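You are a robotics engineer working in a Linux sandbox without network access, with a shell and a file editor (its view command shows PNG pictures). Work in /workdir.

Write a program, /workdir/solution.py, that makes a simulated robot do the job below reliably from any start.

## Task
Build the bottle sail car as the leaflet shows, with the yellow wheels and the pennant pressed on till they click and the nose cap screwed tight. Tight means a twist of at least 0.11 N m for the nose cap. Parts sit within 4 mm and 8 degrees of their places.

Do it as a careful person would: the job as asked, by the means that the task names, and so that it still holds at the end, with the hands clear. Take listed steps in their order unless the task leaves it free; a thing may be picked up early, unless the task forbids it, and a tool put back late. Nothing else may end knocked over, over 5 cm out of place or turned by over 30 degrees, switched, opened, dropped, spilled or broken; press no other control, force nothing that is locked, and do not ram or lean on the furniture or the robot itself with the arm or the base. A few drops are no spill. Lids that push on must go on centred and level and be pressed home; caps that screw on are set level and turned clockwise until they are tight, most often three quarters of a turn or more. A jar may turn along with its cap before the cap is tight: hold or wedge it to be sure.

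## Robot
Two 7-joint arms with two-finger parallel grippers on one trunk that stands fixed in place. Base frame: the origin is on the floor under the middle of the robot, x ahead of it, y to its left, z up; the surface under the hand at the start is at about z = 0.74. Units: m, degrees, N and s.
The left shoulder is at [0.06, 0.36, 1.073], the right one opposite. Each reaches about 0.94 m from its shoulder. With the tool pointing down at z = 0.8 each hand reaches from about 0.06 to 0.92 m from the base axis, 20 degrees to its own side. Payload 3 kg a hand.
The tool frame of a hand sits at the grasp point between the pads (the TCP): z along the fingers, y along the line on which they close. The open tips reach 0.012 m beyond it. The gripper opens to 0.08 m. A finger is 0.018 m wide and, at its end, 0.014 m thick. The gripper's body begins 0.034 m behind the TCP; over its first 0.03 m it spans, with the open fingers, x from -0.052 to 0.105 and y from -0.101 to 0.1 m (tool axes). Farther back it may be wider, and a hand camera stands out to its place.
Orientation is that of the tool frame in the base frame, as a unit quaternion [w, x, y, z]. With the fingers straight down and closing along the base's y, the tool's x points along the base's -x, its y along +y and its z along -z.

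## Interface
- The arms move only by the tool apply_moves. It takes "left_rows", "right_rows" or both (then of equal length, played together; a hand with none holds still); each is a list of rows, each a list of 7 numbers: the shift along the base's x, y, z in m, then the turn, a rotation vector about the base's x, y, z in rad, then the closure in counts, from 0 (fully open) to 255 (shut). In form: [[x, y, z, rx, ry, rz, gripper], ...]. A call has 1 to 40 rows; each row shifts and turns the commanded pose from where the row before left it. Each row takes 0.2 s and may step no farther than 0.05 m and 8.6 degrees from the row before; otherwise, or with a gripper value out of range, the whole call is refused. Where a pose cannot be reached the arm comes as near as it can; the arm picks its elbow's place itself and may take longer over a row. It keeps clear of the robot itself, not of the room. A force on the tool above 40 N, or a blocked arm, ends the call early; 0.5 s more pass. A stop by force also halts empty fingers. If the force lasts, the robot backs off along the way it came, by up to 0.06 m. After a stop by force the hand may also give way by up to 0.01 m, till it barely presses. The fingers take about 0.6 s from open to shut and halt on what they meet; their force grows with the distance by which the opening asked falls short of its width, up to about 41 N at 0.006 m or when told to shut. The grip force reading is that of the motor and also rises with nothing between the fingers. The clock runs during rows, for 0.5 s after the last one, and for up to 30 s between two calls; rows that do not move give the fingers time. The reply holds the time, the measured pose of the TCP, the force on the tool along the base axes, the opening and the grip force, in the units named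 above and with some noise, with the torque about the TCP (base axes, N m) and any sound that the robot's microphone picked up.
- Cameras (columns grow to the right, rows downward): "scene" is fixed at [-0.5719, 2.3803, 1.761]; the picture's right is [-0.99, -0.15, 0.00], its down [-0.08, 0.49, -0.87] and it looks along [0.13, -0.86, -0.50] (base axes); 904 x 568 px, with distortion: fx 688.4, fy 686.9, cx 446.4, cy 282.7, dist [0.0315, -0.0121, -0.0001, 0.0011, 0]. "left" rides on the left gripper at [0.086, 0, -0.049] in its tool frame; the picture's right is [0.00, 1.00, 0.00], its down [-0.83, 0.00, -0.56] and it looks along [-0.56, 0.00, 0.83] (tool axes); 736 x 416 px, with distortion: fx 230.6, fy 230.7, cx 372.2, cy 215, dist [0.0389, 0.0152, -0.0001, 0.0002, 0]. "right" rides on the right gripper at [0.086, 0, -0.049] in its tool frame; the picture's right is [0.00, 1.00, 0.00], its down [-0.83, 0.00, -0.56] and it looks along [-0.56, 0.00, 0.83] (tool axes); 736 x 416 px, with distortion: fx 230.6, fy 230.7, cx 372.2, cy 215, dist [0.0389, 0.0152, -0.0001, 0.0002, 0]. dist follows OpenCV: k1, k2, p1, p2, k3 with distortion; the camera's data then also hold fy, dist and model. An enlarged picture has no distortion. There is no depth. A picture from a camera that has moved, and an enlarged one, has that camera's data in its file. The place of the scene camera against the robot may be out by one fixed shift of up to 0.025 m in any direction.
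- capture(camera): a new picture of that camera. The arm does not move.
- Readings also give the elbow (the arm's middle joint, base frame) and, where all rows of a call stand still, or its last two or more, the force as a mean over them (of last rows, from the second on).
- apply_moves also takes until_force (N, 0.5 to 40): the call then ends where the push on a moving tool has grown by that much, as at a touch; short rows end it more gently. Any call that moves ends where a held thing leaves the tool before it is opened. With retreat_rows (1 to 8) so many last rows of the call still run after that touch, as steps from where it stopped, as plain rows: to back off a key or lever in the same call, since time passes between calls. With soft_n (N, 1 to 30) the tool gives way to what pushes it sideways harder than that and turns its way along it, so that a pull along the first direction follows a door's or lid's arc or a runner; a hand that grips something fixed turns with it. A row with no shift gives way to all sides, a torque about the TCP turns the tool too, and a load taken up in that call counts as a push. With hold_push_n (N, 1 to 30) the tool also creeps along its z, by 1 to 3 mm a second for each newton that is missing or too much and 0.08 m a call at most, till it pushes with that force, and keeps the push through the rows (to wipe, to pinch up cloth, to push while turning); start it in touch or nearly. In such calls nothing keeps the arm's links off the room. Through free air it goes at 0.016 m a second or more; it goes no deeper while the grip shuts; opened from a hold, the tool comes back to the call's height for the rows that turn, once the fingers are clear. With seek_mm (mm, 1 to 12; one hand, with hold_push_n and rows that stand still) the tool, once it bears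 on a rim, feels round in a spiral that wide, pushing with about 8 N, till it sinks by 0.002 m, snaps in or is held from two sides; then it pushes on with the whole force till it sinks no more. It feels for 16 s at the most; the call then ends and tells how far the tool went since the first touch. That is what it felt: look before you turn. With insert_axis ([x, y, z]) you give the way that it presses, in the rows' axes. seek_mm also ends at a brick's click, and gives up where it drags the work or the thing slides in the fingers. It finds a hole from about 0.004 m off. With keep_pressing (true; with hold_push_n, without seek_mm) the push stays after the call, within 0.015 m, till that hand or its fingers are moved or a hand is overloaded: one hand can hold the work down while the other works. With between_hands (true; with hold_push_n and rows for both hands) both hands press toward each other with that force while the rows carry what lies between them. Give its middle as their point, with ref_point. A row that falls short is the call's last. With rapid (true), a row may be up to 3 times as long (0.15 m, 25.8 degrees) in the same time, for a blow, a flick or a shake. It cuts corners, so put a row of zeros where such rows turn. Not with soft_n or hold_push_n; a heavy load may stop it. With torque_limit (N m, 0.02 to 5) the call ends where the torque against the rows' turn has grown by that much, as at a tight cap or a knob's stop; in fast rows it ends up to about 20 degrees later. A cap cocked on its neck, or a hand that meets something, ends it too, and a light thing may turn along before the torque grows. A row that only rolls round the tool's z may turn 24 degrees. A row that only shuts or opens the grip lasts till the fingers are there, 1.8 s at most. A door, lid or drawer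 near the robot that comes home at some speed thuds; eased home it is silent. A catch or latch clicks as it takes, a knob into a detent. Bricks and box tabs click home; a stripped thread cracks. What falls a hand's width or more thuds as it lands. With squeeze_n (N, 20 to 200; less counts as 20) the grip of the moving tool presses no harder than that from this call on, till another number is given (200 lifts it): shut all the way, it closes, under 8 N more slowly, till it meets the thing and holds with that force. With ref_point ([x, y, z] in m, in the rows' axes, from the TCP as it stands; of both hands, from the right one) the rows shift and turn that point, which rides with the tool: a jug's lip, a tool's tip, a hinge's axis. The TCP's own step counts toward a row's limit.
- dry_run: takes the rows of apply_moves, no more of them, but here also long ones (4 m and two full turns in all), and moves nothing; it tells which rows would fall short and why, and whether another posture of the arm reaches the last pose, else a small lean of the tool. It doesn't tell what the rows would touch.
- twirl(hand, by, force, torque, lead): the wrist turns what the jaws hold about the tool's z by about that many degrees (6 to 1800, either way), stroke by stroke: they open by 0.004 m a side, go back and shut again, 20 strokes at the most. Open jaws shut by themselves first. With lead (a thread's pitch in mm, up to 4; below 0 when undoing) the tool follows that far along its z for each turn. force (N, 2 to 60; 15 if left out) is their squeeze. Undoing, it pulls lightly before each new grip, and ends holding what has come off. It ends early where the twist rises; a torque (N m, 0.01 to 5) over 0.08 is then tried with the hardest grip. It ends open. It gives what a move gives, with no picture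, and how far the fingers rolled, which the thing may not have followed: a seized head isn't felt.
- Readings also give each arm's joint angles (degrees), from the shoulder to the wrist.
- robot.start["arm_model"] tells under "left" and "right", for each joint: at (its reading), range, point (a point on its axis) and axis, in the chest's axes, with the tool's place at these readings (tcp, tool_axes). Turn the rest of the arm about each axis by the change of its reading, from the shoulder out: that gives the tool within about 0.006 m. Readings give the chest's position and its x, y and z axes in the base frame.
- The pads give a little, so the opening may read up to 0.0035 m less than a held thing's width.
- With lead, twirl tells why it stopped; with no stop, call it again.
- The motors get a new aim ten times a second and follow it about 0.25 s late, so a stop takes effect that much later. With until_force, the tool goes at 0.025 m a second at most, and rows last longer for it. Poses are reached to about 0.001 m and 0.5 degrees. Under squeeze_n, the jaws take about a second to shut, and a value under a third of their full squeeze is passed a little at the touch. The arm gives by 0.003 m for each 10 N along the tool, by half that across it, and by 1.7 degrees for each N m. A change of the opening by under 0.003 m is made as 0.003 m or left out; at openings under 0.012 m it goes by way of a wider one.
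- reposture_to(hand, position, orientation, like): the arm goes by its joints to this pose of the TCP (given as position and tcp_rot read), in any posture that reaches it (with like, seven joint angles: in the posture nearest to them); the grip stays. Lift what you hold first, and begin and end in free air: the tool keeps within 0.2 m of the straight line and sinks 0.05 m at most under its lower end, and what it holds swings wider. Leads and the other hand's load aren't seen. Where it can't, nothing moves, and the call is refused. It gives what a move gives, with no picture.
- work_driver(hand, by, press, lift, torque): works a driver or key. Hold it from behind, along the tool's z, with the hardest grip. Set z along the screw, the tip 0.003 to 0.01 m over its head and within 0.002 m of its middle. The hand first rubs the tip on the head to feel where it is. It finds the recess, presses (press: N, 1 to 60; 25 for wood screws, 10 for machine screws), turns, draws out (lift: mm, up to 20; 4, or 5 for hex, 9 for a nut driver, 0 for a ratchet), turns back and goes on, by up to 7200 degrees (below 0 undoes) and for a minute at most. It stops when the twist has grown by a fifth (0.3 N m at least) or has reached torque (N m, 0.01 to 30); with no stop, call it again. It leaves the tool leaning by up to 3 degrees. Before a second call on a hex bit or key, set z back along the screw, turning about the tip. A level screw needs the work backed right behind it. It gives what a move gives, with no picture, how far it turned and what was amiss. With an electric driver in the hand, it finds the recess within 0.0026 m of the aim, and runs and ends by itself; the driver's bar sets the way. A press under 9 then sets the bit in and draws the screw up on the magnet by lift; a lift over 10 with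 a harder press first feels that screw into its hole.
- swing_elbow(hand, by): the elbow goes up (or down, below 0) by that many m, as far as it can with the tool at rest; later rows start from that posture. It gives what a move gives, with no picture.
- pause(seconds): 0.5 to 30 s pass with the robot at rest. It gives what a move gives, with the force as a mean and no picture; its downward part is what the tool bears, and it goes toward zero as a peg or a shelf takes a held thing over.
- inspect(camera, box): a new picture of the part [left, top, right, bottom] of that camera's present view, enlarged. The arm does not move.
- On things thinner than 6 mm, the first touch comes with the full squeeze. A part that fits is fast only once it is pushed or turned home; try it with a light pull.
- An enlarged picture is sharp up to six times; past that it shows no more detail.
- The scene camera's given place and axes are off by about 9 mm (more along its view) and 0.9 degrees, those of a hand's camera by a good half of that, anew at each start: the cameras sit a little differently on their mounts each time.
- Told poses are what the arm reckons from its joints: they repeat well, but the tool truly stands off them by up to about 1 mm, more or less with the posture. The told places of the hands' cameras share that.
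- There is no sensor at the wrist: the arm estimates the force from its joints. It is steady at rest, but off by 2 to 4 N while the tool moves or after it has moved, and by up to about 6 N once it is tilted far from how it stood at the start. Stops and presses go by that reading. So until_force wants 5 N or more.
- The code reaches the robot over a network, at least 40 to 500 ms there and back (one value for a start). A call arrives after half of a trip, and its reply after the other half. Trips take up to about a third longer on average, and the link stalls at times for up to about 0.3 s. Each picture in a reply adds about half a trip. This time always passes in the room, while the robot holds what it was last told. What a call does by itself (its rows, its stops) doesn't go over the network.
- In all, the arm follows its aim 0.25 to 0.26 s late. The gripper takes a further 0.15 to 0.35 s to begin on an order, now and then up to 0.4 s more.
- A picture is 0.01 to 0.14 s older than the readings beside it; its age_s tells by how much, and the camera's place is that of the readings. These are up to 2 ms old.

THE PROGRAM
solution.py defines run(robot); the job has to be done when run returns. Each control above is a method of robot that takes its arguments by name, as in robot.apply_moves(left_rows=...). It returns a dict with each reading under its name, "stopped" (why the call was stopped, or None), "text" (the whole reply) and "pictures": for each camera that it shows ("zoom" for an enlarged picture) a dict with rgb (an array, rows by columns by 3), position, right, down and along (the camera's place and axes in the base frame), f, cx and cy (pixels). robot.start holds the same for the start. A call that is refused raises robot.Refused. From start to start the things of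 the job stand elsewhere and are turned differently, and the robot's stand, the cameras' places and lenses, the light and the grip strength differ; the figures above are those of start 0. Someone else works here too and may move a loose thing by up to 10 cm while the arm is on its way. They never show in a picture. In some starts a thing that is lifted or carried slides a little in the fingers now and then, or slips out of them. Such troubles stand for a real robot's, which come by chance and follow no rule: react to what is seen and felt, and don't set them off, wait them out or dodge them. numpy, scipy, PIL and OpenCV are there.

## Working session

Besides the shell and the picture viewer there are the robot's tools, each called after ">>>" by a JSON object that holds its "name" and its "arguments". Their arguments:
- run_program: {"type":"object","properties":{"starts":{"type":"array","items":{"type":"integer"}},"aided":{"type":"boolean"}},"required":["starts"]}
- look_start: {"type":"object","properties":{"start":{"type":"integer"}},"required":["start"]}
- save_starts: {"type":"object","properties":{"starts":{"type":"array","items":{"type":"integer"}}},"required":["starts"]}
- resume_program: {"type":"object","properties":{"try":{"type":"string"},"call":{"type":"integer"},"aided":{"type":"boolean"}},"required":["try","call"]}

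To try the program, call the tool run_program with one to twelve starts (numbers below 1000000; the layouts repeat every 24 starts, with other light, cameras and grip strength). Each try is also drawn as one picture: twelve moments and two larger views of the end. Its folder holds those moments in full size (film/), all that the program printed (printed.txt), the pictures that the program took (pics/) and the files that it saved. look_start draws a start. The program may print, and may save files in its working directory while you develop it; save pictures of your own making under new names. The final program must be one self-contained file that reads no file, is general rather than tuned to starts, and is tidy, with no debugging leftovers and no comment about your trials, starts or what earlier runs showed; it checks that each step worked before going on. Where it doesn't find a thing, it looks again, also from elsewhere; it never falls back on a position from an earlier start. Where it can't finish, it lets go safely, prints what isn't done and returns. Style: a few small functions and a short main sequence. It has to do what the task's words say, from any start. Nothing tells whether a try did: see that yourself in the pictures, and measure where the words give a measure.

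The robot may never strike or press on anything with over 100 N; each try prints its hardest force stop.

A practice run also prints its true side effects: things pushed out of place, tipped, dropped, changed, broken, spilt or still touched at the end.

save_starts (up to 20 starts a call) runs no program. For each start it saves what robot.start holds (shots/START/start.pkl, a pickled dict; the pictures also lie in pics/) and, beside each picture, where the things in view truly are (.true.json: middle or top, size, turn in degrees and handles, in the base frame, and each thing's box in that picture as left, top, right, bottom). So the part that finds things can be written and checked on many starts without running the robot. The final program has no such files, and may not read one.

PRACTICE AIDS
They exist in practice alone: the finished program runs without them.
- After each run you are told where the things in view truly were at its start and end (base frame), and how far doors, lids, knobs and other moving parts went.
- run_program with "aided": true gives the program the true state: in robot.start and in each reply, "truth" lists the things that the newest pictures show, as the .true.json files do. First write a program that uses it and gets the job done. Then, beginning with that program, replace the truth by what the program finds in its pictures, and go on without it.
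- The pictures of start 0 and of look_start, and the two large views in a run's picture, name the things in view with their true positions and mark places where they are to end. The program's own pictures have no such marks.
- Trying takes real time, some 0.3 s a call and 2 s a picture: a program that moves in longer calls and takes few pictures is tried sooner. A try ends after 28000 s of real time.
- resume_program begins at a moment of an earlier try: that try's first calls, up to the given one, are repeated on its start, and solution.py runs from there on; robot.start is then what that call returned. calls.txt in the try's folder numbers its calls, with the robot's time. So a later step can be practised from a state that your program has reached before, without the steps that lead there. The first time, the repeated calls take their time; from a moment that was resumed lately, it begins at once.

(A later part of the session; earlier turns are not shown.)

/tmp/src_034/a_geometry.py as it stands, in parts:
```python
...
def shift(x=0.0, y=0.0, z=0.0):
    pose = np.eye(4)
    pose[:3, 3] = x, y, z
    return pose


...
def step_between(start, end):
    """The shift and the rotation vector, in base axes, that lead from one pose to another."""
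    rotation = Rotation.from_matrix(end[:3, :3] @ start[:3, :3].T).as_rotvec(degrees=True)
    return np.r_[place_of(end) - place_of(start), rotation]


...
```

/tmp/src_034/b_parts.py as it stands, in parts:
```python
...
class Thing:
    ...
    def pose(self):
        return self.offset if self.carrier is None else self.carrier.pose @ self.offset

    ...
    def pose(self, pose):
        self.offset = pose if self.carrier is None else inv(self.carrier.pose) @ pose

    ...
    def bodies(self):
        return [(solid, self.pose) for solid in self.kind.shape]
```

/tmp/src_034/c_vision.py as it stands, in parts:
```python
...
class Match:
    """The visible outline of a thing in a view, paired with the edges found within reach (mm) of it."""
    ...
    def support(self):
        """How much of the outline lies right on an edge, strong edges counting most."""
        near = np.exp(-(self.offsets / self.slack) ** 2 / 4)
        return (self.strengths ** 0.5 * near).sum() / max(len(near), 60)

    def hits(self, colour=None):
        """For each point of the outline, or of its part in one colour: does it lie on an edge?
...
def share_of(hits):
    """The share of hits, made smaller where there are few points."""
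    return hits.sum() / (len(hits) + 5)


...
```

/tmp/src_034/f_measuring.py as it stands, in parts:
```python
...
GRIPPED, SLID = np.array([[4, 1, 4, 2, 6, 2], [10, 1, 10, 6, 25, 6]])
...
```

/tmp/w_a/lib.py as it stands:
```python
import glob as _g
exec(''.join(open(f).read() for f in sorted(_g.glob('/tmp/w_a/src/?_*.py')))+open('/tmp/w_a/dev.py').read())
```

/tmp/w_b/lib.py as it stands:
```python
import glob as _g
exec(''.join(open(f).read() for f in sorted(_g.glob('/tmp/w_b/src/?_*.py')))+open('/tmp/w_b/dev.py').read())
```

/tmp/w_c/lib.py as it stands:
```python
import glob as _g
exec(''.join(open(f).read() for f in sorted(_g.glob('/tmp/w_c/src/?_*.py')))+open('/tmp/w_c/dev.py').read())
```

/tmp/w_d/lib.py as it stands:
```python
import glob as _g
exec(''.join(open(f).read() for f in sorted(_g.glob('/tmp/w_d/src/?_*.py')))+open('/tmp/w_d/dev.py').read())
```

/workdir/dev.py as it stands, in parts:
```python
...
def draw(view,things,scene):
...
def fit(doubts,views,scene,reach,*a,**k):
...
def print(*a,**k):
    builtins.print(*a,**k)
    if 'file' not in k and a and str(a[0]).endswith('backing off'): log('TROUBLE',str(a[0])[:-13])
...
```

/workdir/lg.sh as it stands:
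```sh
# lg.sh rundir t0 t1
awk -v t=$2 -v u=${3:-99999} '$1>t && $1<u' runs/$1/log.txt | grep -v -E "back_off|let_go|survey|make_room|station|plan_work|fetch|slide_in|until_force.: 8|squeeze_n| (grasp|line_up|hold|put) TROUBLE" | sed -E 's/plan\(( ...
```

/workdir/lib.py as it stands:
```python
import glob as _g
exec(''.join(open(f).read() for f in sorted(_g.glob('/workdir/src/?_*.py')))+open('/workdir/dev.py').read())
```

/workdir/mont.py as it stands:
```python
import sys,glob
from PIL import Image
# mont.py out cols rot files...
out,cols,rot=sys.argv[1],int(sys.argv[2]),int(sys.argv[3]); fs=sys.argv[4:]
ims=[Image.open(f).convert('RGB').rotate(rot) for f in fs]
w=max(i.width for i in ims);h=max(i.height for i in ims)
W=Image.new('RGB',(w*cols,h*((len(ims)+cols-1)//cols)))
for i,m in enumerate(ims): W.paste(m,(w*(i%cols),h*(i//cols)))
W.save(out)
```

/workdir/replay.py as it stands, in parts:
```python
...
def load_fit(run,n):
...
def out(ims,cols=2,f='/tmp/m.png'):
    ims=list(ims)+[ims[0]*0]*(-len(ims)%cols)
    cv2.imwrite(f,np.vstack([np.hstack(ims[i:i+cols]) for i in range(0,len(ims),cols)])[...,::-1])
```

View /tmp/m.png

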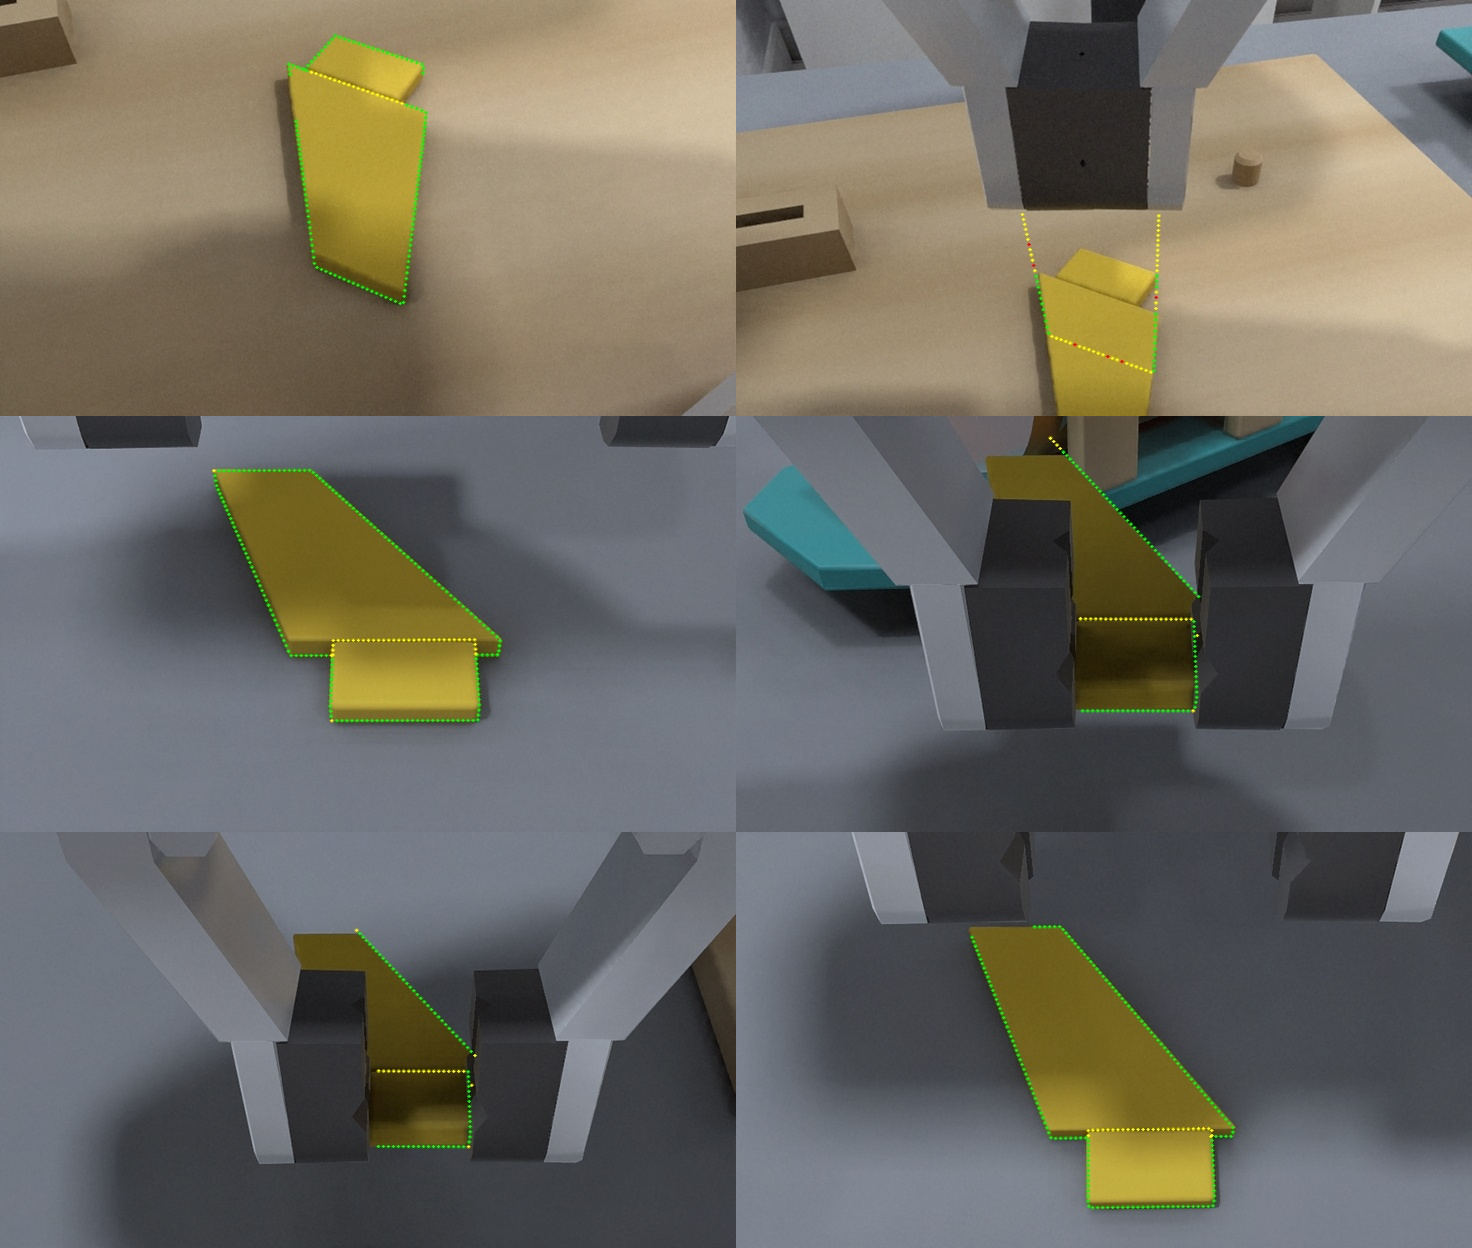

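```bash
cd /workdir; cat at.sh mke.sh mk.py replay.py at_fit.py; grep -n SAVED runs/035_start163/log.txt runs/035_start171/log.txt; ls runs/035_start171/*.pkl | grep state; sed -n 1,149p src/c_vision.py
```

```text
#!/bin/bash
# at.sh run name -> call number of a saved state
t=$(grep "SAVED $2 " runs/$1/log.txt | tail -1 | sed 's/.*t=//')
python - <<PY
rows=[l.split() for l in open('runs/$1/calls.txt')]
print([(r[0],r[1],r[3]) for r in rows if abs(float(r[1])-$t)<1.0])
PY
#!/bin/bash
# mke.sh exp.py start [state.pkl]
python - <<PY
import truths
open('/tmp/exp.py','w').write(open('tw.py').read()+'TRUTH=%r\n'%truths.load($2)+open('$1').read())
PY
python mk.py /tmp/exp.py $3
# mk.py [final | exp.py [state.pkl]]
import sys,glob,base64,json,os
src=''.join(open(f).read() for f in sorted(glob.glob('src/?_*.py')))
if sys.argv[1:2]!=['final']:
    src+=open('dev.py').read()
    if len(sys.argv)>2: src+='\nSTATE=%r\n'%[(json.load(open(os.path.dirname(f)+'/pics/000_left.json'))['position'],int(f.split('start')[1].split('/')[0]),base64.b64encode(open(f,'rb').read())) for f in sys.argv[2:]]
    if len(sys.argv)>1: src+=open(sys.argv[1]).read()
open('solution.py','w').write(src)
# replay.py: from replay import *; things,doubts,views,args=load_fit(run,n)
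exec(open('/workdir/lib.py').read()); exec(open('/workdir/tw.py').read())
import json,glob,meas
@functools.lru_cache(None)
def index(run): return [(f,json.load(open(f))) for f in sorted(glob.glob(f'/workdir/runs/{run}/pics/*zoom.json'))]
def picture(run,v):
    c=[f for f,d in index(run) if abs(d['f']-v['f'])<.2 and abs(d['cx']-v['centre'][0])<.2 and np.abs(1000*np.array(d['position'])-place_of(v['told'])).max()<.11]
    return meas.load(c[-1].replace('.json','.png'))
def kind_of(n): return KINDS[n] if n in KINDS else holder_kind(KINDS[n.replace(' holder','')])
def load_fit(run,n):
    d=pickle.load(open(f'/workdir/runs/{run}/fit{n:03d}.pkl','rb'))
    T=[Thing(kind_of(k),p) for k,p,c in d['things']]
    for t,(k,p,c) in zip(T,d['things']):
        if c is not None: t.ride(T[c])
    V=[]
    for v in d['views']:
        w=View(picture(run,v),inv(v['told'])@v['camera'],v['gains'],[(Solid(c),p) for c,p in v['blockers']]); V.append(w)
    loose=[w for w,v in zip(V,d['views']) if v['loose']]
    return T,{T[i]:x for i,x in d['doubts']},V,(d['reach'] if np.ndim(d['reach']) else (2,5,12),loose,np.array(d['play']) if d['play'] is not None and len(d['play'])==6 else TRUED)
def out(ims,cols=2,f='/tmp/m.png'):
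    ims=list(ims)+[ims[0]*0]*(-len(ims)%cols)
    cv2.imwrite(f,np.vstack([np.hstack(ims[i:i+cols]) for i in range(0,len(ims),cols)])[...,::-1])
# exec'd: cell=cell_at(run,fitno,t) rebuilds a fake cell from a recorded fit and the postures at time t
import sys; _a=sys.argv; sys.argv=sys.argv[:1]; exec(open('t9.py').read()); sys.argv=_a
def cell_at(run,n,t,held={},widths={}):
    r=Fake(int(run.split('start')[1])%24); r.n=0; r.rng=np.random.default_rng(0); r.drops=collections.Counter(); cell=Cell(r)
    for l in open(f'runs/{run}/postures.txt'):
        p=l.split()
        if float(p[1])<=t+.05:
            v=np.array(p[2:21],float); T=np.eye(4); T[:3]=v[7:].reshape(3,4); s=p[0]
            r.r[s+'_position']=list(place_of(T)/1000); r.r[s+'_tcp_rot']=list(np.roll(Rotation.from_matrix(T[:3,:3]).as_quat(),1)); r.r[s+'_joint angles']=list(v[:7]); r.r[s+'_width']=widths.get(s,80)/1000
    cell.reply=r.r
    for h in cell.hands: h.read(); h.play=TRUED
    d=pickle.load(open(f'runs/{run}/fit{n:03d}.pkl','rb')); T=[Thing(KINDS[k],p) for k,p,c in d['things']]
    for th,(k,p,c) in zip(T,d['things']):
        if c is not None: th.ride(T[c])
    cell.things=T; cell.parts=[x for x in T if x.kind in KIT]; cell.lost=[]; cell.built={'chassis':cell.all(CHASSIS)[0]}
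    for name,seat in SEATS.items():
        for x in cell.all(seat.kind):
            if x.carrier is not None and seat.base in cell.built and x.carrier is cell.built[seat.base] and np.linalg.norm(place_of(x.pose)-place_of(cell.seat_pose(seat)))<8: cell.built[name]=x
    for s,k in held.items():
        h=getattr(cell,s); min(cell.all(k),key=lambda x:np.linalg.norm(x.middle-place_of(h.pose))).ride(h); h.gripping=True
    cell.table,cell.table_half=pickle.load(open(f'runs/{run}/state_front_axle.pkl','rb'))['table']
    return cell
runs/035_start163/log.txt:50: 225.0 SAVED bottle t=225.00
runs/035_start163/log.txt:86: 316.2 SAVED fin t=316.20
runs/035_start163/log.txt:200: 726.7 SAVED fin t=726.70
runs/035_start163/log.txt:245: 850.0 SAVED fin t=850.00
runs/035_start163/log.txt:310:1049.9 SAVED fin t=1049.90
runs/035_start163/log.txt:387:1286.6 SAVED fin t=1286.60
runs/035_start163/log.txt:450:1473.5 SAVED fin t=1473.50
runs/035_start163/log.txt:488:1565.1 SAVED fin t=1565.10
runs/035_start171/log.txt:48: 266.6 SAVED bottle t=266.60
runs/035_start171/log.txt:130: 476.6 SAVED fin t=476.60
runs/035_start171/log.txt:162: 546.5 SAVED fin t=546.50
runs/035_start171/log.txt:295:1061.8 SAVED fin t=1061.80
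runs/035_start171/log.txt:398:1481.2 SAVED fin t=1481.20
runs/035_start171/state_bottle.pkl
runs/035_start171/state_fin.pkl


# ---------------------------------------------------------------- seeing

# colour: hue, the hue's half range, least and greatest saturation
COLOURS = {"teal": (184, 20, 0.3, 2), "wood": (36, 17, 0.2, 0.62), "paper": (0, 999, -1, 0.17), "red": (0, 13, 0.4, 2),
           "yellow": (48, 9, 0.56, 2), "pink": (329, 17, 0.33, 2), "purple": (272, 22, 0.25, 2),
           "orange": (22, 9, 0.6, 2), "blue": (216, 15, 0.32, 2), "white": (0, 999, -1, 0.17)}
TABLE_TINT = np.array([0.475, 0.5, 0.54])
SWELL = 0.25  # how much thicker or thinner than its model a thing may look


def likeness(rgb, colour):
    """How well pixels match a colour, from 0 to 1. "dark" and "bright" are judged along each row."""
    hue, saturation, value = cv2.split(cv2.cvtColor(rgb, cv2.COLOR_RGB2HSV))
    if colour in ("dark", "bright"):
        low, high = value.min(axis=1, keepdims=True), value.max(axis=1, keepdims=True)
        return (high - value if colour == "dark" else value - low) / (high - low + 0.03)
    if colour not in COLOURS:
        return np.full_like(value, 0.5)
    middle, half, least, greatest = COLOURS[colour]
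    margins = [(half - np.abs((hue - middle + 180) % 360 - 180)) / 6, (saturation - least) / 0.1,
               (greatest - saturation) / 0.1, (value - 0.62) / 0.1 if colour == "paper" else (value - 0.07) / 0.04]
    return np.prod(np.clip(np.add(margins, 0.5), 0, 1), axis=0)


class View:
    """A picture without distortion, its camera, and the solids that may block the view."""

    def __init__(self, picture, mount=np.eye(4), gains=np.ones(3), blockers=()):
        self.rgb = (picture["rgb"] * gains / 255).astype(np.float32)
        self.told = shift(*1000 * np.array(picture["position"]))
        self.told[:3, :3] = Rotation.from_matrix(
            np.c_[picture["right"], picture["down"], picture["along"]]).as_matrix()
        self.camera = self.mounted = self.told @ mount
        self.f, self.centre = picture["f"], np.array([picture["cx"], picture["cy"]])
        self.blockers = list(blockers)
        self.masks = {}

    def pixels(self, points):
        local = moved(inv(self.camera), points)
        return self.f * local[..., :2] / local[..., 2:].clip(min=5) + self.centre

    def scale(self, points):
        """Pixels to the mm at these points."""
        return self.f / moved(inv(self.camera), points)[..., 2].clip(min=5)

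    def ray(self, pixel):
        return self.camera[:3, :3] @ np.r_[(np.array(pixel) - self.centre) / self.f, 1]

    def at_height(self, pixel, z):
        eye, ray = place_of(self.camera), self.ray(pixel)
        return eye + ray * (z - eye[2]) / min(ray[2], -1e-3)

    def within(self, pixels, border=0):
        return ((pixels > border) & (pixels < np.array(self.rgb.shape[1::-1]) - 1 - border)).all(axis=-1)

    def mask(self, colour):
        if colour not in self.masks:
            self.masks[colour] = likeness(self.rgb, colour)
        return self.masks[colour]

    def sample(self, image, points):
        return cv2.remap(image, self.pixels(points).astype(np.float32), None, cv2.INTER_LINEAR)

    def paint(self, bodies, shrink, colour=None):
        """A shrunk picture that is 1 where the bodies would show, or where they would show a colour."""
        canvas = np.zeros(np.array(self.rgb.shape[:2]) // shrink, np.float32)
        shapes = [(moved(pose, solid.corners), solid.colour) for solid, pose in bodies if solid.colour != "crease"]
        for corners, own in sorted(shapes, key=lambda s: -np.linalg.norm(s[0].mean(axis=0) - place_of(self.camera))):
            hull = cv2.convexHull((16 * ((self.pixels(corners) + 0.5) / shrink - 0.5)).astype(np.int32))
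            cv2.fillConvexPoly(canvas, hull, float(colour in (None, own)), shift=4)
        return canvas

    def hidden(self, points, bodies):
        """Which of the points lie behind one of the bodies, given as (solid, pose)."""
        hidden = np.zeros(len(points), bool)
        pixels = self.pixels(points)
        for solid, pose in bodies:
            spread = self.pixels(moved(pose, solid.corners))
            near = ((pixels > spread.min(axis=0)) & (pixels < spread.max(axis=0))).all(axis=1) & ~hidden
            if near.any():
                back = inv(pose)
                hidden[near] = solid.hides(moved(back, place_of(self.camera)), moved(back, points[near]))
        return hidden


def outline(view, solid, pose):
    """Points on a solid's outline in a view (in its own frame), and the outward normals there."""
    pixels = view.pixels(moved(pose, solid.corners))
    ring = cv2.convexHull(pixels.astype(np.float32), returnPoints=False)[:, 0]
    ring = np.r_[ring, ring[0]]
    sides = np.diff(pixels[ring], axis=0)
    lengths = np.linalg.norm(sides, axis=1) + 1e-9
    ends = np.cumsum(lengths)
    along = np.linspace(0, ends[-1], int(np.clip(ends[-1] / 5, 12, 200)), endpoint=False) + 0.01
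    side = np.searchsorted(ends, along).clip(max=len(ends) - 1)
    rest = ((ends[side] - along) / lengths[side])[:, None]
    points = solid.corners[ring[side]] * rest + solid.corners[ring[side + 1]] * (1 - rest)
    return points, sides[side][:, ::-1] * (1, -1) / lengths[side, None]


def find_edges(view, pixels, normals, colour, reach):
    """The likeliest edge of that colour along each normal, within reach pixels: offset and strength."""
    stride = max(1.0, reach / 24)
    offsets = np.arange(-int(reach / stride) - 4, int(reach / stride) + 5) * stride
    grid = pixels[:, None] + offsets[:, None] * normals[:, None]
    tangents = normals[:, None, ::-1] * (1, -1)
    rows = sum(cv2.remap(view.rgb, (grid + k * tangents).astype(np.float32), None, cv2.INTER_LINEAR,
                         borderMode=cv2.BORDER_REPLICATE) for k in (-1.5, 0, 1.5)) / 3
    like, tone = likeness(rows, colour), np.sqrt(rows)
    slope = np.linalg.norm(tone[:, 5:-3] - tone[:, 3:-5], axis=2)
    inside = np.maximum(like[:, :-8], like[:, 2:-6])
    outside = np.minimum(like[:, 8:], like[:, 6:-2])
    strength = slope / (slope + 0.06) * (0.12 + inside) * (1.2 - outside) / 1.34
    if colour == "orange":  # the stars on the label have edges too
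        strength *= 1 - 0.8 * np.maximum.accumulate(like[:, :7:-1], axis=1)[:, ::-1]
    peaks = (slope[:, 1:-1] >= slope[:, :-2]) & (slope[:, 1:-1] >= slope[:, 2:])
    offsets = offsets[5:-5]
    best = (strength[:, 1:-1] * peaks * np.exp(-0.7 * (offsets / reach) ** 2)).argmax(axis=1)
    index = np.arange(len(best))
    before, peak, after = (slope[index, best + k] for k in range(3))
    fraction = np.clip(0.5 * (after - before) / (2 * peak - before - after + 1e-6), -0.5, 0.5)
    return offsets[best] + fraction * stride, strength[index, best + 1] * peaks[index, best]


class Match:
    """The visible outline of a thing in a view, paired with the edges found within reach (mm) of it."""

    def __init__(self, view, thing, reach, bodies):
        solids, pose = [solid for solid in thing.kind.shape if solid.colour], thing.pose
        if thing.kind is BOTTLE and isinstance(thing.carrier, Hand):  # seen so close, its clear ends mislead
            solids = solids[:1]
        points, normals = zip(*(outline(view, solid, pose) for solid in solids))
        colours = np.repeat([solid.colour for solid in solids], [len(p) for p in points])
        points, normals = np.vstack(points), np.vstack(normals)
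        world = moved(pose, points)
        seen = view.within(view.pixels(world), 6)
        if seen.any():
            seen[seen] = ~view.hidden(world[seen], view.blockers + bodies)
        self.view, self.thing = view, thing
        self.points, self.normals, self.colours = points[seen], normals[seen], colours[seen]
        self.scale = float(np.median(view.scale(world)))
        pixels = view.pixels(world[seen])
        self.offsets, self.strengths = np.zeros((2, len(pixels)))
        for colour in set(self.colours):
            some = self.colours == colour
            self.offsets[some], self.strengths[some] = find_edges(
                view, pixels[some], self.normals[some], colour, max(3.0, reach * self.scale))
```

```bash
cd /workdir; cat > /tmp/q1.py <<'E'
from replay import *
run='035_start163'
T,D,V,(reach,loose,play)=load_fit(run,149)
t=next(iter(D)); p0=t.pose.copy(); ims=[draw(V[0],[t],T)]
m=Match(V[0],t,1,[b for x in T for b in x.bodies()]); print('start',m.support(),m.hits().mean(),len(m.hits()))
for wider in (None,SLID):
    t.pose=p0
    s,h=fit(D,V,T,reach,loose,play,wider); print(s,share_of(h[0]),step_between(p0,t.pose)); ims.append(draw(V[0],[t],T))
for dz in (-1,1,2):
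  t.pose=shift(z=dz)@p0; m=Match(V[0],t,1,[b for x in T for b in x.bodies()]); print(dz,m.support(),m.hits().mean())
out(ims)
E
PYTHONPATH=. python /tmp/q1.py; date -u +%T
```

```text
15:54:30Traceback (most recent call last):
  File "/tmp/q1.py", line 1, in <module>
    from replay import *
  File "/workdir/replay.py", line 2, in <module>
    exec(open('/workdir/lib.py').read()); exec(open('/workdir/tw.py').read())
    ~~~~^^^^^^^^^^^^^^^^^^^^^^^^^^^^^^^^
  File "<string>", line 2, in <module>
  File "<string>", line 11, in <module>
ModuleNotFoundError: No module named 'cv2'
```

View /tmp/m.png

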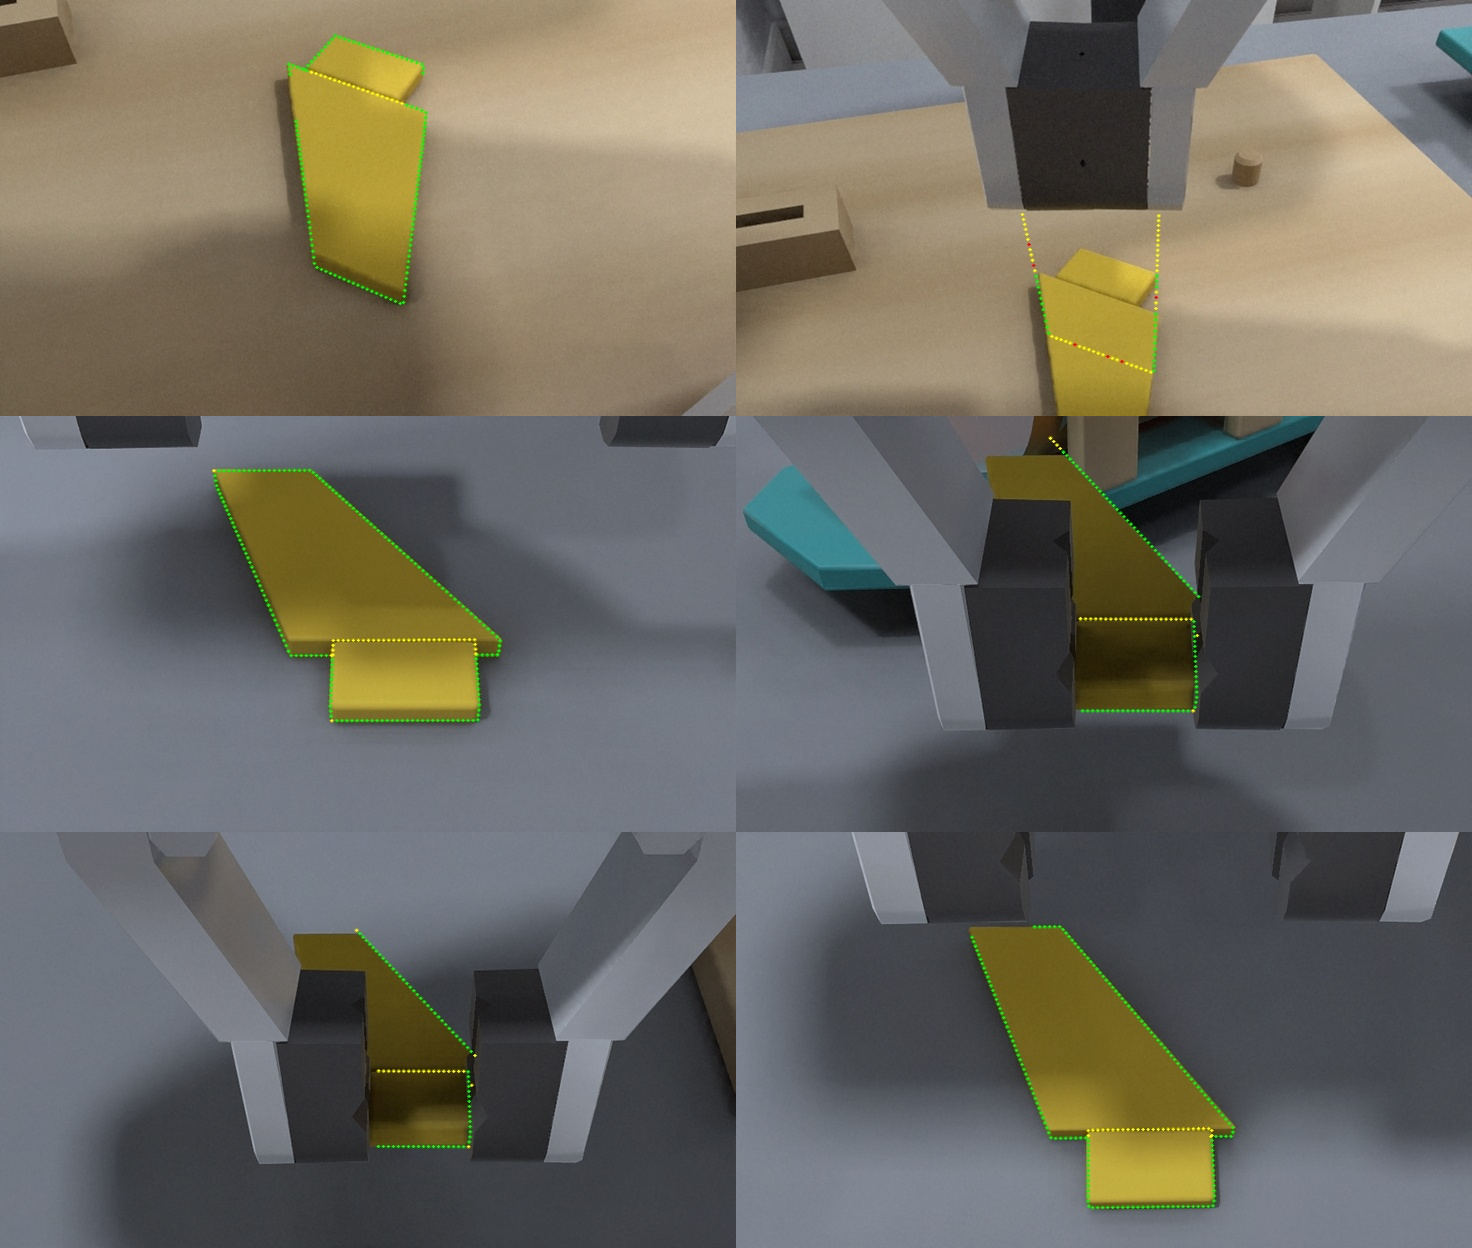

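```bash
cd /workdir; echo $PYTHONPATH; PYTHONPATH=.:$PYTHONPATH python /tmp/q1.py
```

```text
start 0.2563819124340353 0.10126582278481013 79
0.5862647201078863 0.7017543859649122 [  6.3  -0.5  -2.4  -6.6 -15.1  -0.4]
0.66503206922311 0.7017543859649122 [  9.7  -2.4  -4.7  -7.6 -17.1   0.7]
-1 0.3529920464463397 0.325
1 0.16805456171284136 0.08641975308641975
2 0.20795993975104057 0.08860759493670886
```

View /tmp/m.png

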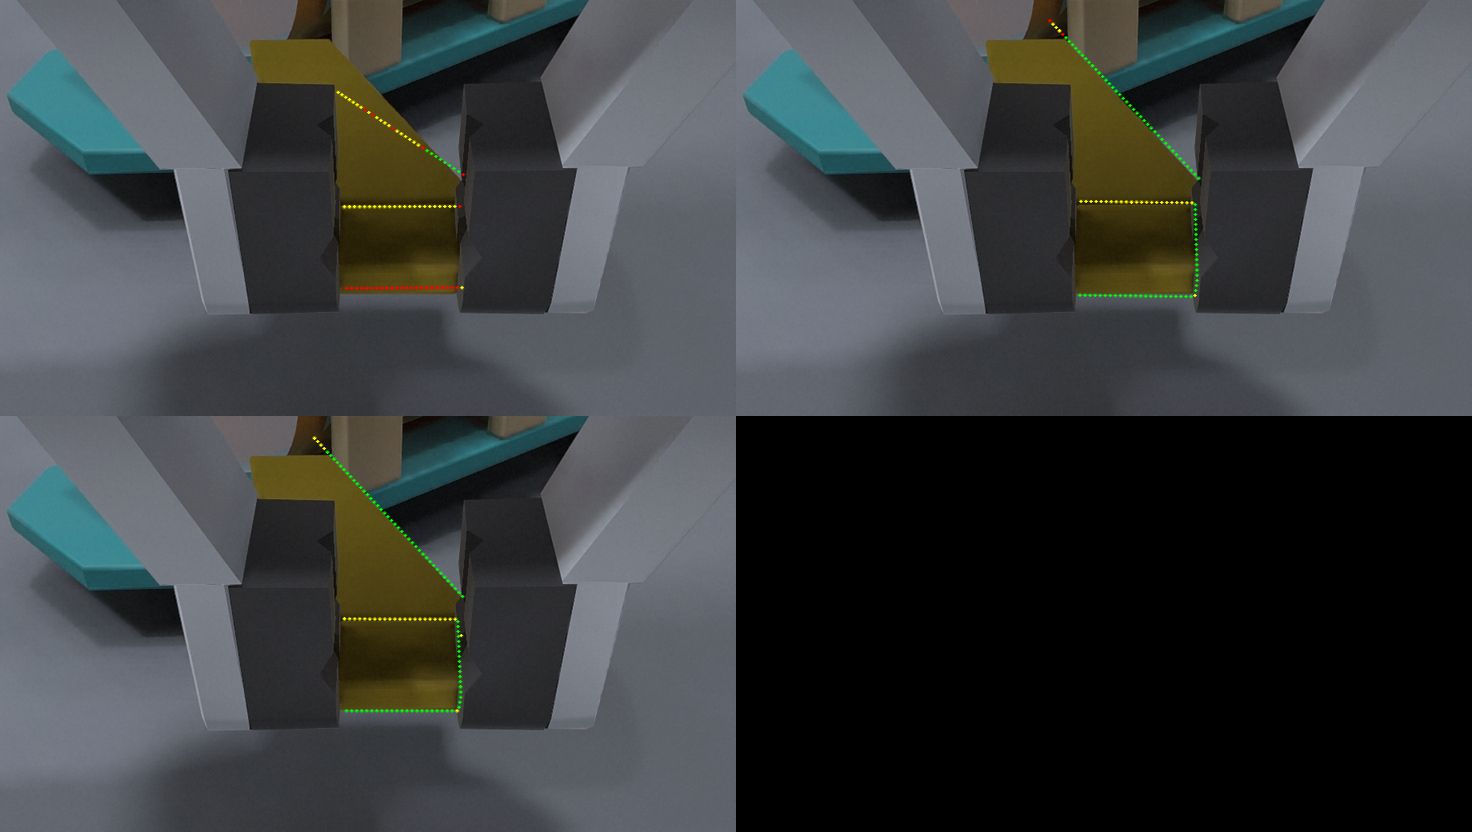

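```bash
cd /workdir; ./lg.sh 035_start214 1560 1800 | cut -c1-170 | head -50; python trec.py 035_start214 129 130 131 132 2>&1 | cut -c1-200
```

```text
1578.0 recognise#171 teal [676. 72. 768.] -> None 8.8s
1578.0 study TROUBLE the chassis can't be made out
1578.0 TROUBLE the chassis can't be made out
1578.0 recover 
1596.9 GONE pennant
1596.9 recognise#172 teal [647. 57. 780.] -> None 9.3s
1596.9 recognise#173 teal [650. -20. 780.] -> None 9.5s
1596.9 recognise#174 teal [640. 47. 780.] -> None 9.4s
1596.9 recognise#175 teal [657. 109. 780.] -> ('chassis', [673.0, 44.0, 777.0], [0.0, -0.01, 1.0], -98, 'vague') 9.1s
1645.5 swing from [-19. -27.4 41.5 139.3 17.6 53.8 11.2] [ 480.2 170. 1089.9]
1646.7 SWING {'hand': 'left', 'by': 0.01582380012631438} [ -5.1 -23.3 28.9 139.7 8.9 52.2 17.8] sag 6 [ 480.2 170.4 1089.6] t: 1646.7 | left_position: [0.4802, 0.1704, 1.
1652.0 recognise#176 purple [ 768. -184. 780.] -> None 0.8s
1661.8 fit#177 pennant 0.00/93 d=[ 1.9 0.4 2.4 0.2 -0.1 34. ]
1661.8 fit#178 pennant 0.00/71 d=[-0.7 0.1 -1. -1. -1.5 13.8]
1661.8 recognise#179 purple [ 784. -156. 780.] -> ('pennant', [818.0, -225.0, 745.0], [-0.19, 0.98, -0.01], 38, 'vague') 7.0s
1661.8 -> [pose[680. -20. 761.] h-105 []]
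1661.8 study chassis
1681.5 recognise#180 teal [677. 72. 770.] -> ('chassis', [671.0, 45.0, 775.0], [0.0, -0.01, 1.0], -97, 'vague') 8.9s
1681.5 grasp plan(left w56 [675. 79. 787.] z[-0. -0. -1.]) chassis
1699.8 fit#181 chassis 0.64/167 d=[ 0.1 1.6 0.3 0.1 -0.3 -0.1]
1706.9 fit#182 chassis 0.12/111 d=[-1.2 -0.6 0.7 -0.6 0.4 -0.2]
1706.9 TROUBLE the chassis is not where it was
1706.9 recover 
1706.9 lower left
1710.8 l 20 {'until_force': 6} [675.8 80.2 787.7] w55.5 F [0.4 2. 0.4] stopped in row 13 (left hand): the force on the tool changed by as much as was asked; the commanded
1713.6 SAVED pennant t=1713.60
1719.0 GONE pennant
1734.3 recognise#183 purple [ 766. -183. 780.] -> None 0.8s
1744.3 fit#184 pennant 0.00/71 d=[ 0.8 0.1 0.1 0.4 -0.7 -0.1]
1744.3 fit#185 pennant 0.00/76 d=[-0. 0. -0.9 -0.8 0.8 3.9]
1744.3 recognise#186 purple [ 783. -155. 780.] -> ('pennant', [818.0, -223.0, 746.0], [-0.2, 0.98, -0.01], 39, 'vague') 7.3s
1744.3 -> [pose[680. -20. 761.] h-105 []]
1744.3 study chassis
1764.8 recognise#187 teal [674. 73. 769.] -> None 9.9s
1764.8 study TROUBLE the chassis can't be made out
1764.8 TROUBLE the chassis can't be made out
1764.8 recover 
1784.8 GONE pennant
1784.8 recognise#188 teal [647. 59. 780.] -> None 9.9s
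1784.8 recognise#189 teal [650. -19. 780.] -> None 12.3s
1784.8 recognise#190 teal [640. 48. 780.] -> None 11.5s
1784.8 recognise#191 teal [656. 108. 780.] -> ('chassis', [673.0, 44.0, 777.0], [0.0, -0.01, 1.0], -97, 'vague') 9.3s
129 old  None 10.3s 
    new None 0.9s
130 old  None 11.3s 
    new None 6.9s
131 old  None 11.4s 
    new None 0.9s
132 old  ('chassis', [672.0, 44.0, 777.0], [0.0, -0.0, 1.0], -98, 'vague') 7.9s 
    new None 0.9s
```

View /tmp/m.png

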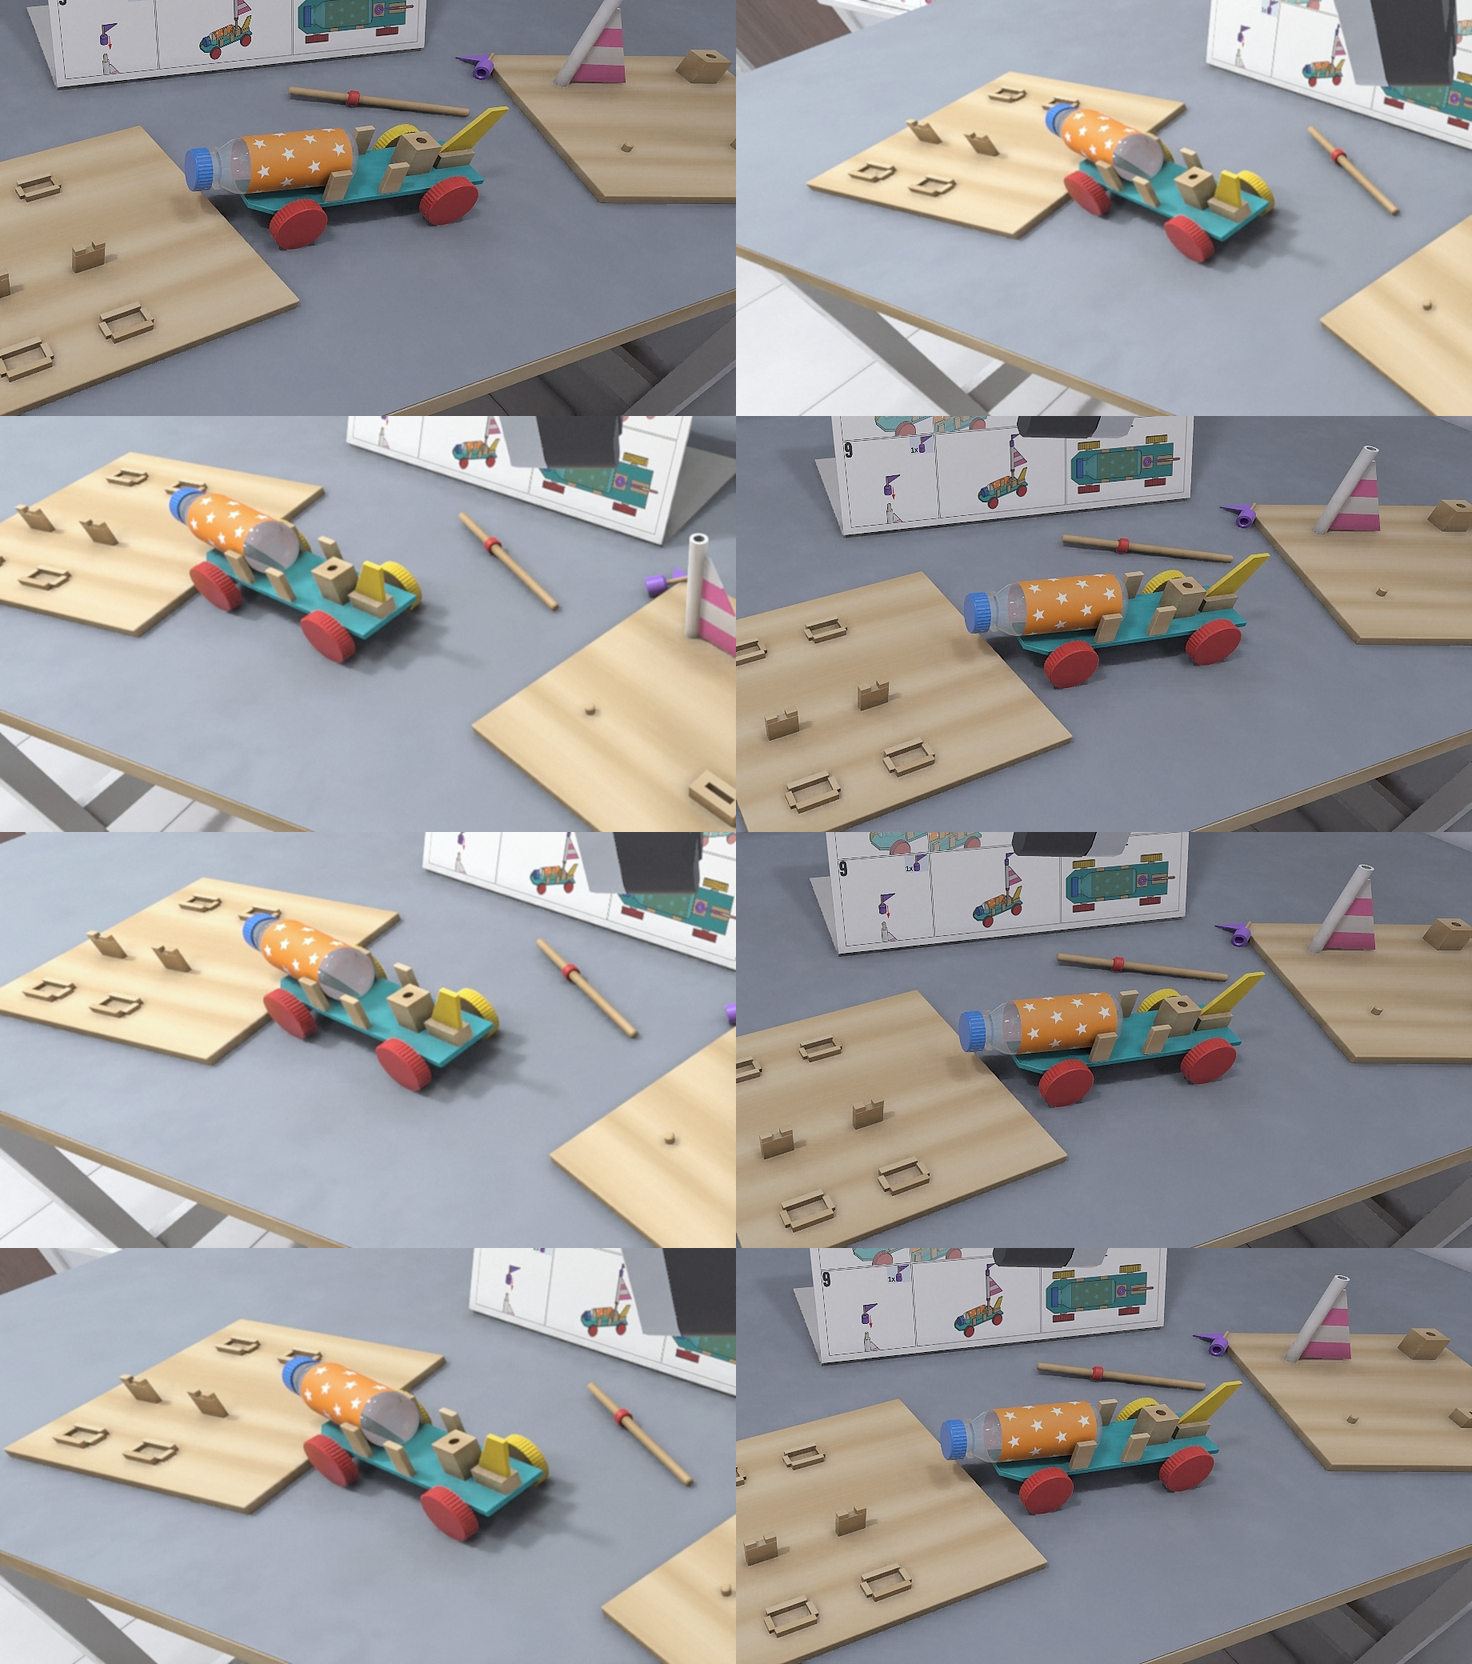

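```bash
cd /workdir; ./lg.sh 035_start214 930 1045 | cut -c1-170 | tail -22; R=runs/035_start214; python mont.py /tmp/m.png 2 0 $R/fit108.jpg $R/fit112.jpg $R/fit113.jpg $R/fit118.jpg $R/fit120.jpg $R/fit121.jpg $R/fit125.jpg 2>&1 | tail -2; python - <<'E'
import cv2
im=cv2.imread('/tmp/m.png'); print(im.shape); cv2.imwrite('/tmp/m.png',cv2.resize(im,None,fx=1500/im.shape[1],fy=1500/im.shape[1],interpolation=cv2.INTER_AREA))
E
```

```text
 959.4 screw_tight -> True
 959.4 fit#103 cap 0.94/177 d=[ 0.4 0.1 1.3 -0.4 0.1 0.5] bottle 0.92/169 d=[ 1.4 2. -0.1 0.6 0.1 0.6] chassis 0.83/12 d=[0.9 1.8 0.1 0.4 0.1 0.6]
 965.9 SAVED fin t=965.90
 978.1 grasp plan(right w3 [ 591. -363. 788.] z[-0. 0. -1.]) fin
 986.1 fit#104 fin 0.91/96 d=[ 1.1 -2.3 0. -0.4 -1.1 -0.8]
 992.4 fit#105 fin 0.95/92 d=[ 0.3 1.3 -1.4 -0.1 0.4 0.1]
 992.4 line_up plan(right w3 [ 591. -363. 788.] z[-0. 0. -1.]) fin 
1004.7 fit#106 fin 0.91/174 d=[-0.2 -1.2 0.6 -0. -0.1 0.1] chassis 0.93/114 d=[ 0.4 -0.5 -0.3 -0.8 0.9 -0.9]
1004.7 stands 26.31571278745926 1.4325810667164283
1007.1 fit#107 fin 0.93/181 d=[-0.1 0.9 0. -0. 0.2 -0.1] chassis 0.90/324 d=[-0.1 0.6 -0.1 -0. 0. 0.1]
1007.1 stands 16.084293215294128 0.2346255340199608
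1010.7 r 9 {'until_force': 6} [ 682.8 -103.6 814.7] w2.5 F [ 1.7 -2. 0.6] 
1010.7 fit#108 fin 0.93/150 d=[-0. 0.2 -1.6 -1.7 0. -0.1] chassis 0.89/322 d=[ 0.1 0.4 -0.4 0. -0. -0. ]
1010.7 stands 4.09250072624282 0.3734691066815588
1012.9 r 2 {'until_force': 7.0} [ 682.3 -104.8 809.5] w2.5 F [ 0.8 -2.2 -0.5] 
1012.9 fit#109 fin 0.97/131 d=[ 0.2 0.5 0.6 1. -0.1 -0. ] chassis 0.94/125 d=[ 0.1 -0.2 -0. 0. 0.1 0. ]
1012.9 stands -0.0029214319557549855 0.6450795757406954
1016.8 SAVED mast t=1016.80
1026.9 grasp plan(right w7.6 [ 710. -419. 907.] z[ 0. -0. -1.]) mast
1037.6 fit#110 mast 0.92/25 d=[-3.1 0.7 -0.4 0.5 0.9 -0. ]
1043.8 fit#111 mast 1.00/18 d=[ 0.3 -0.6 0.7 -0. 0.1 0.1]
1043.8 line_up plan(right w7.6 [ 710. -419. 907.] z[ 0. -0. -1.]) mast 
(1664, 2944, 3)
```

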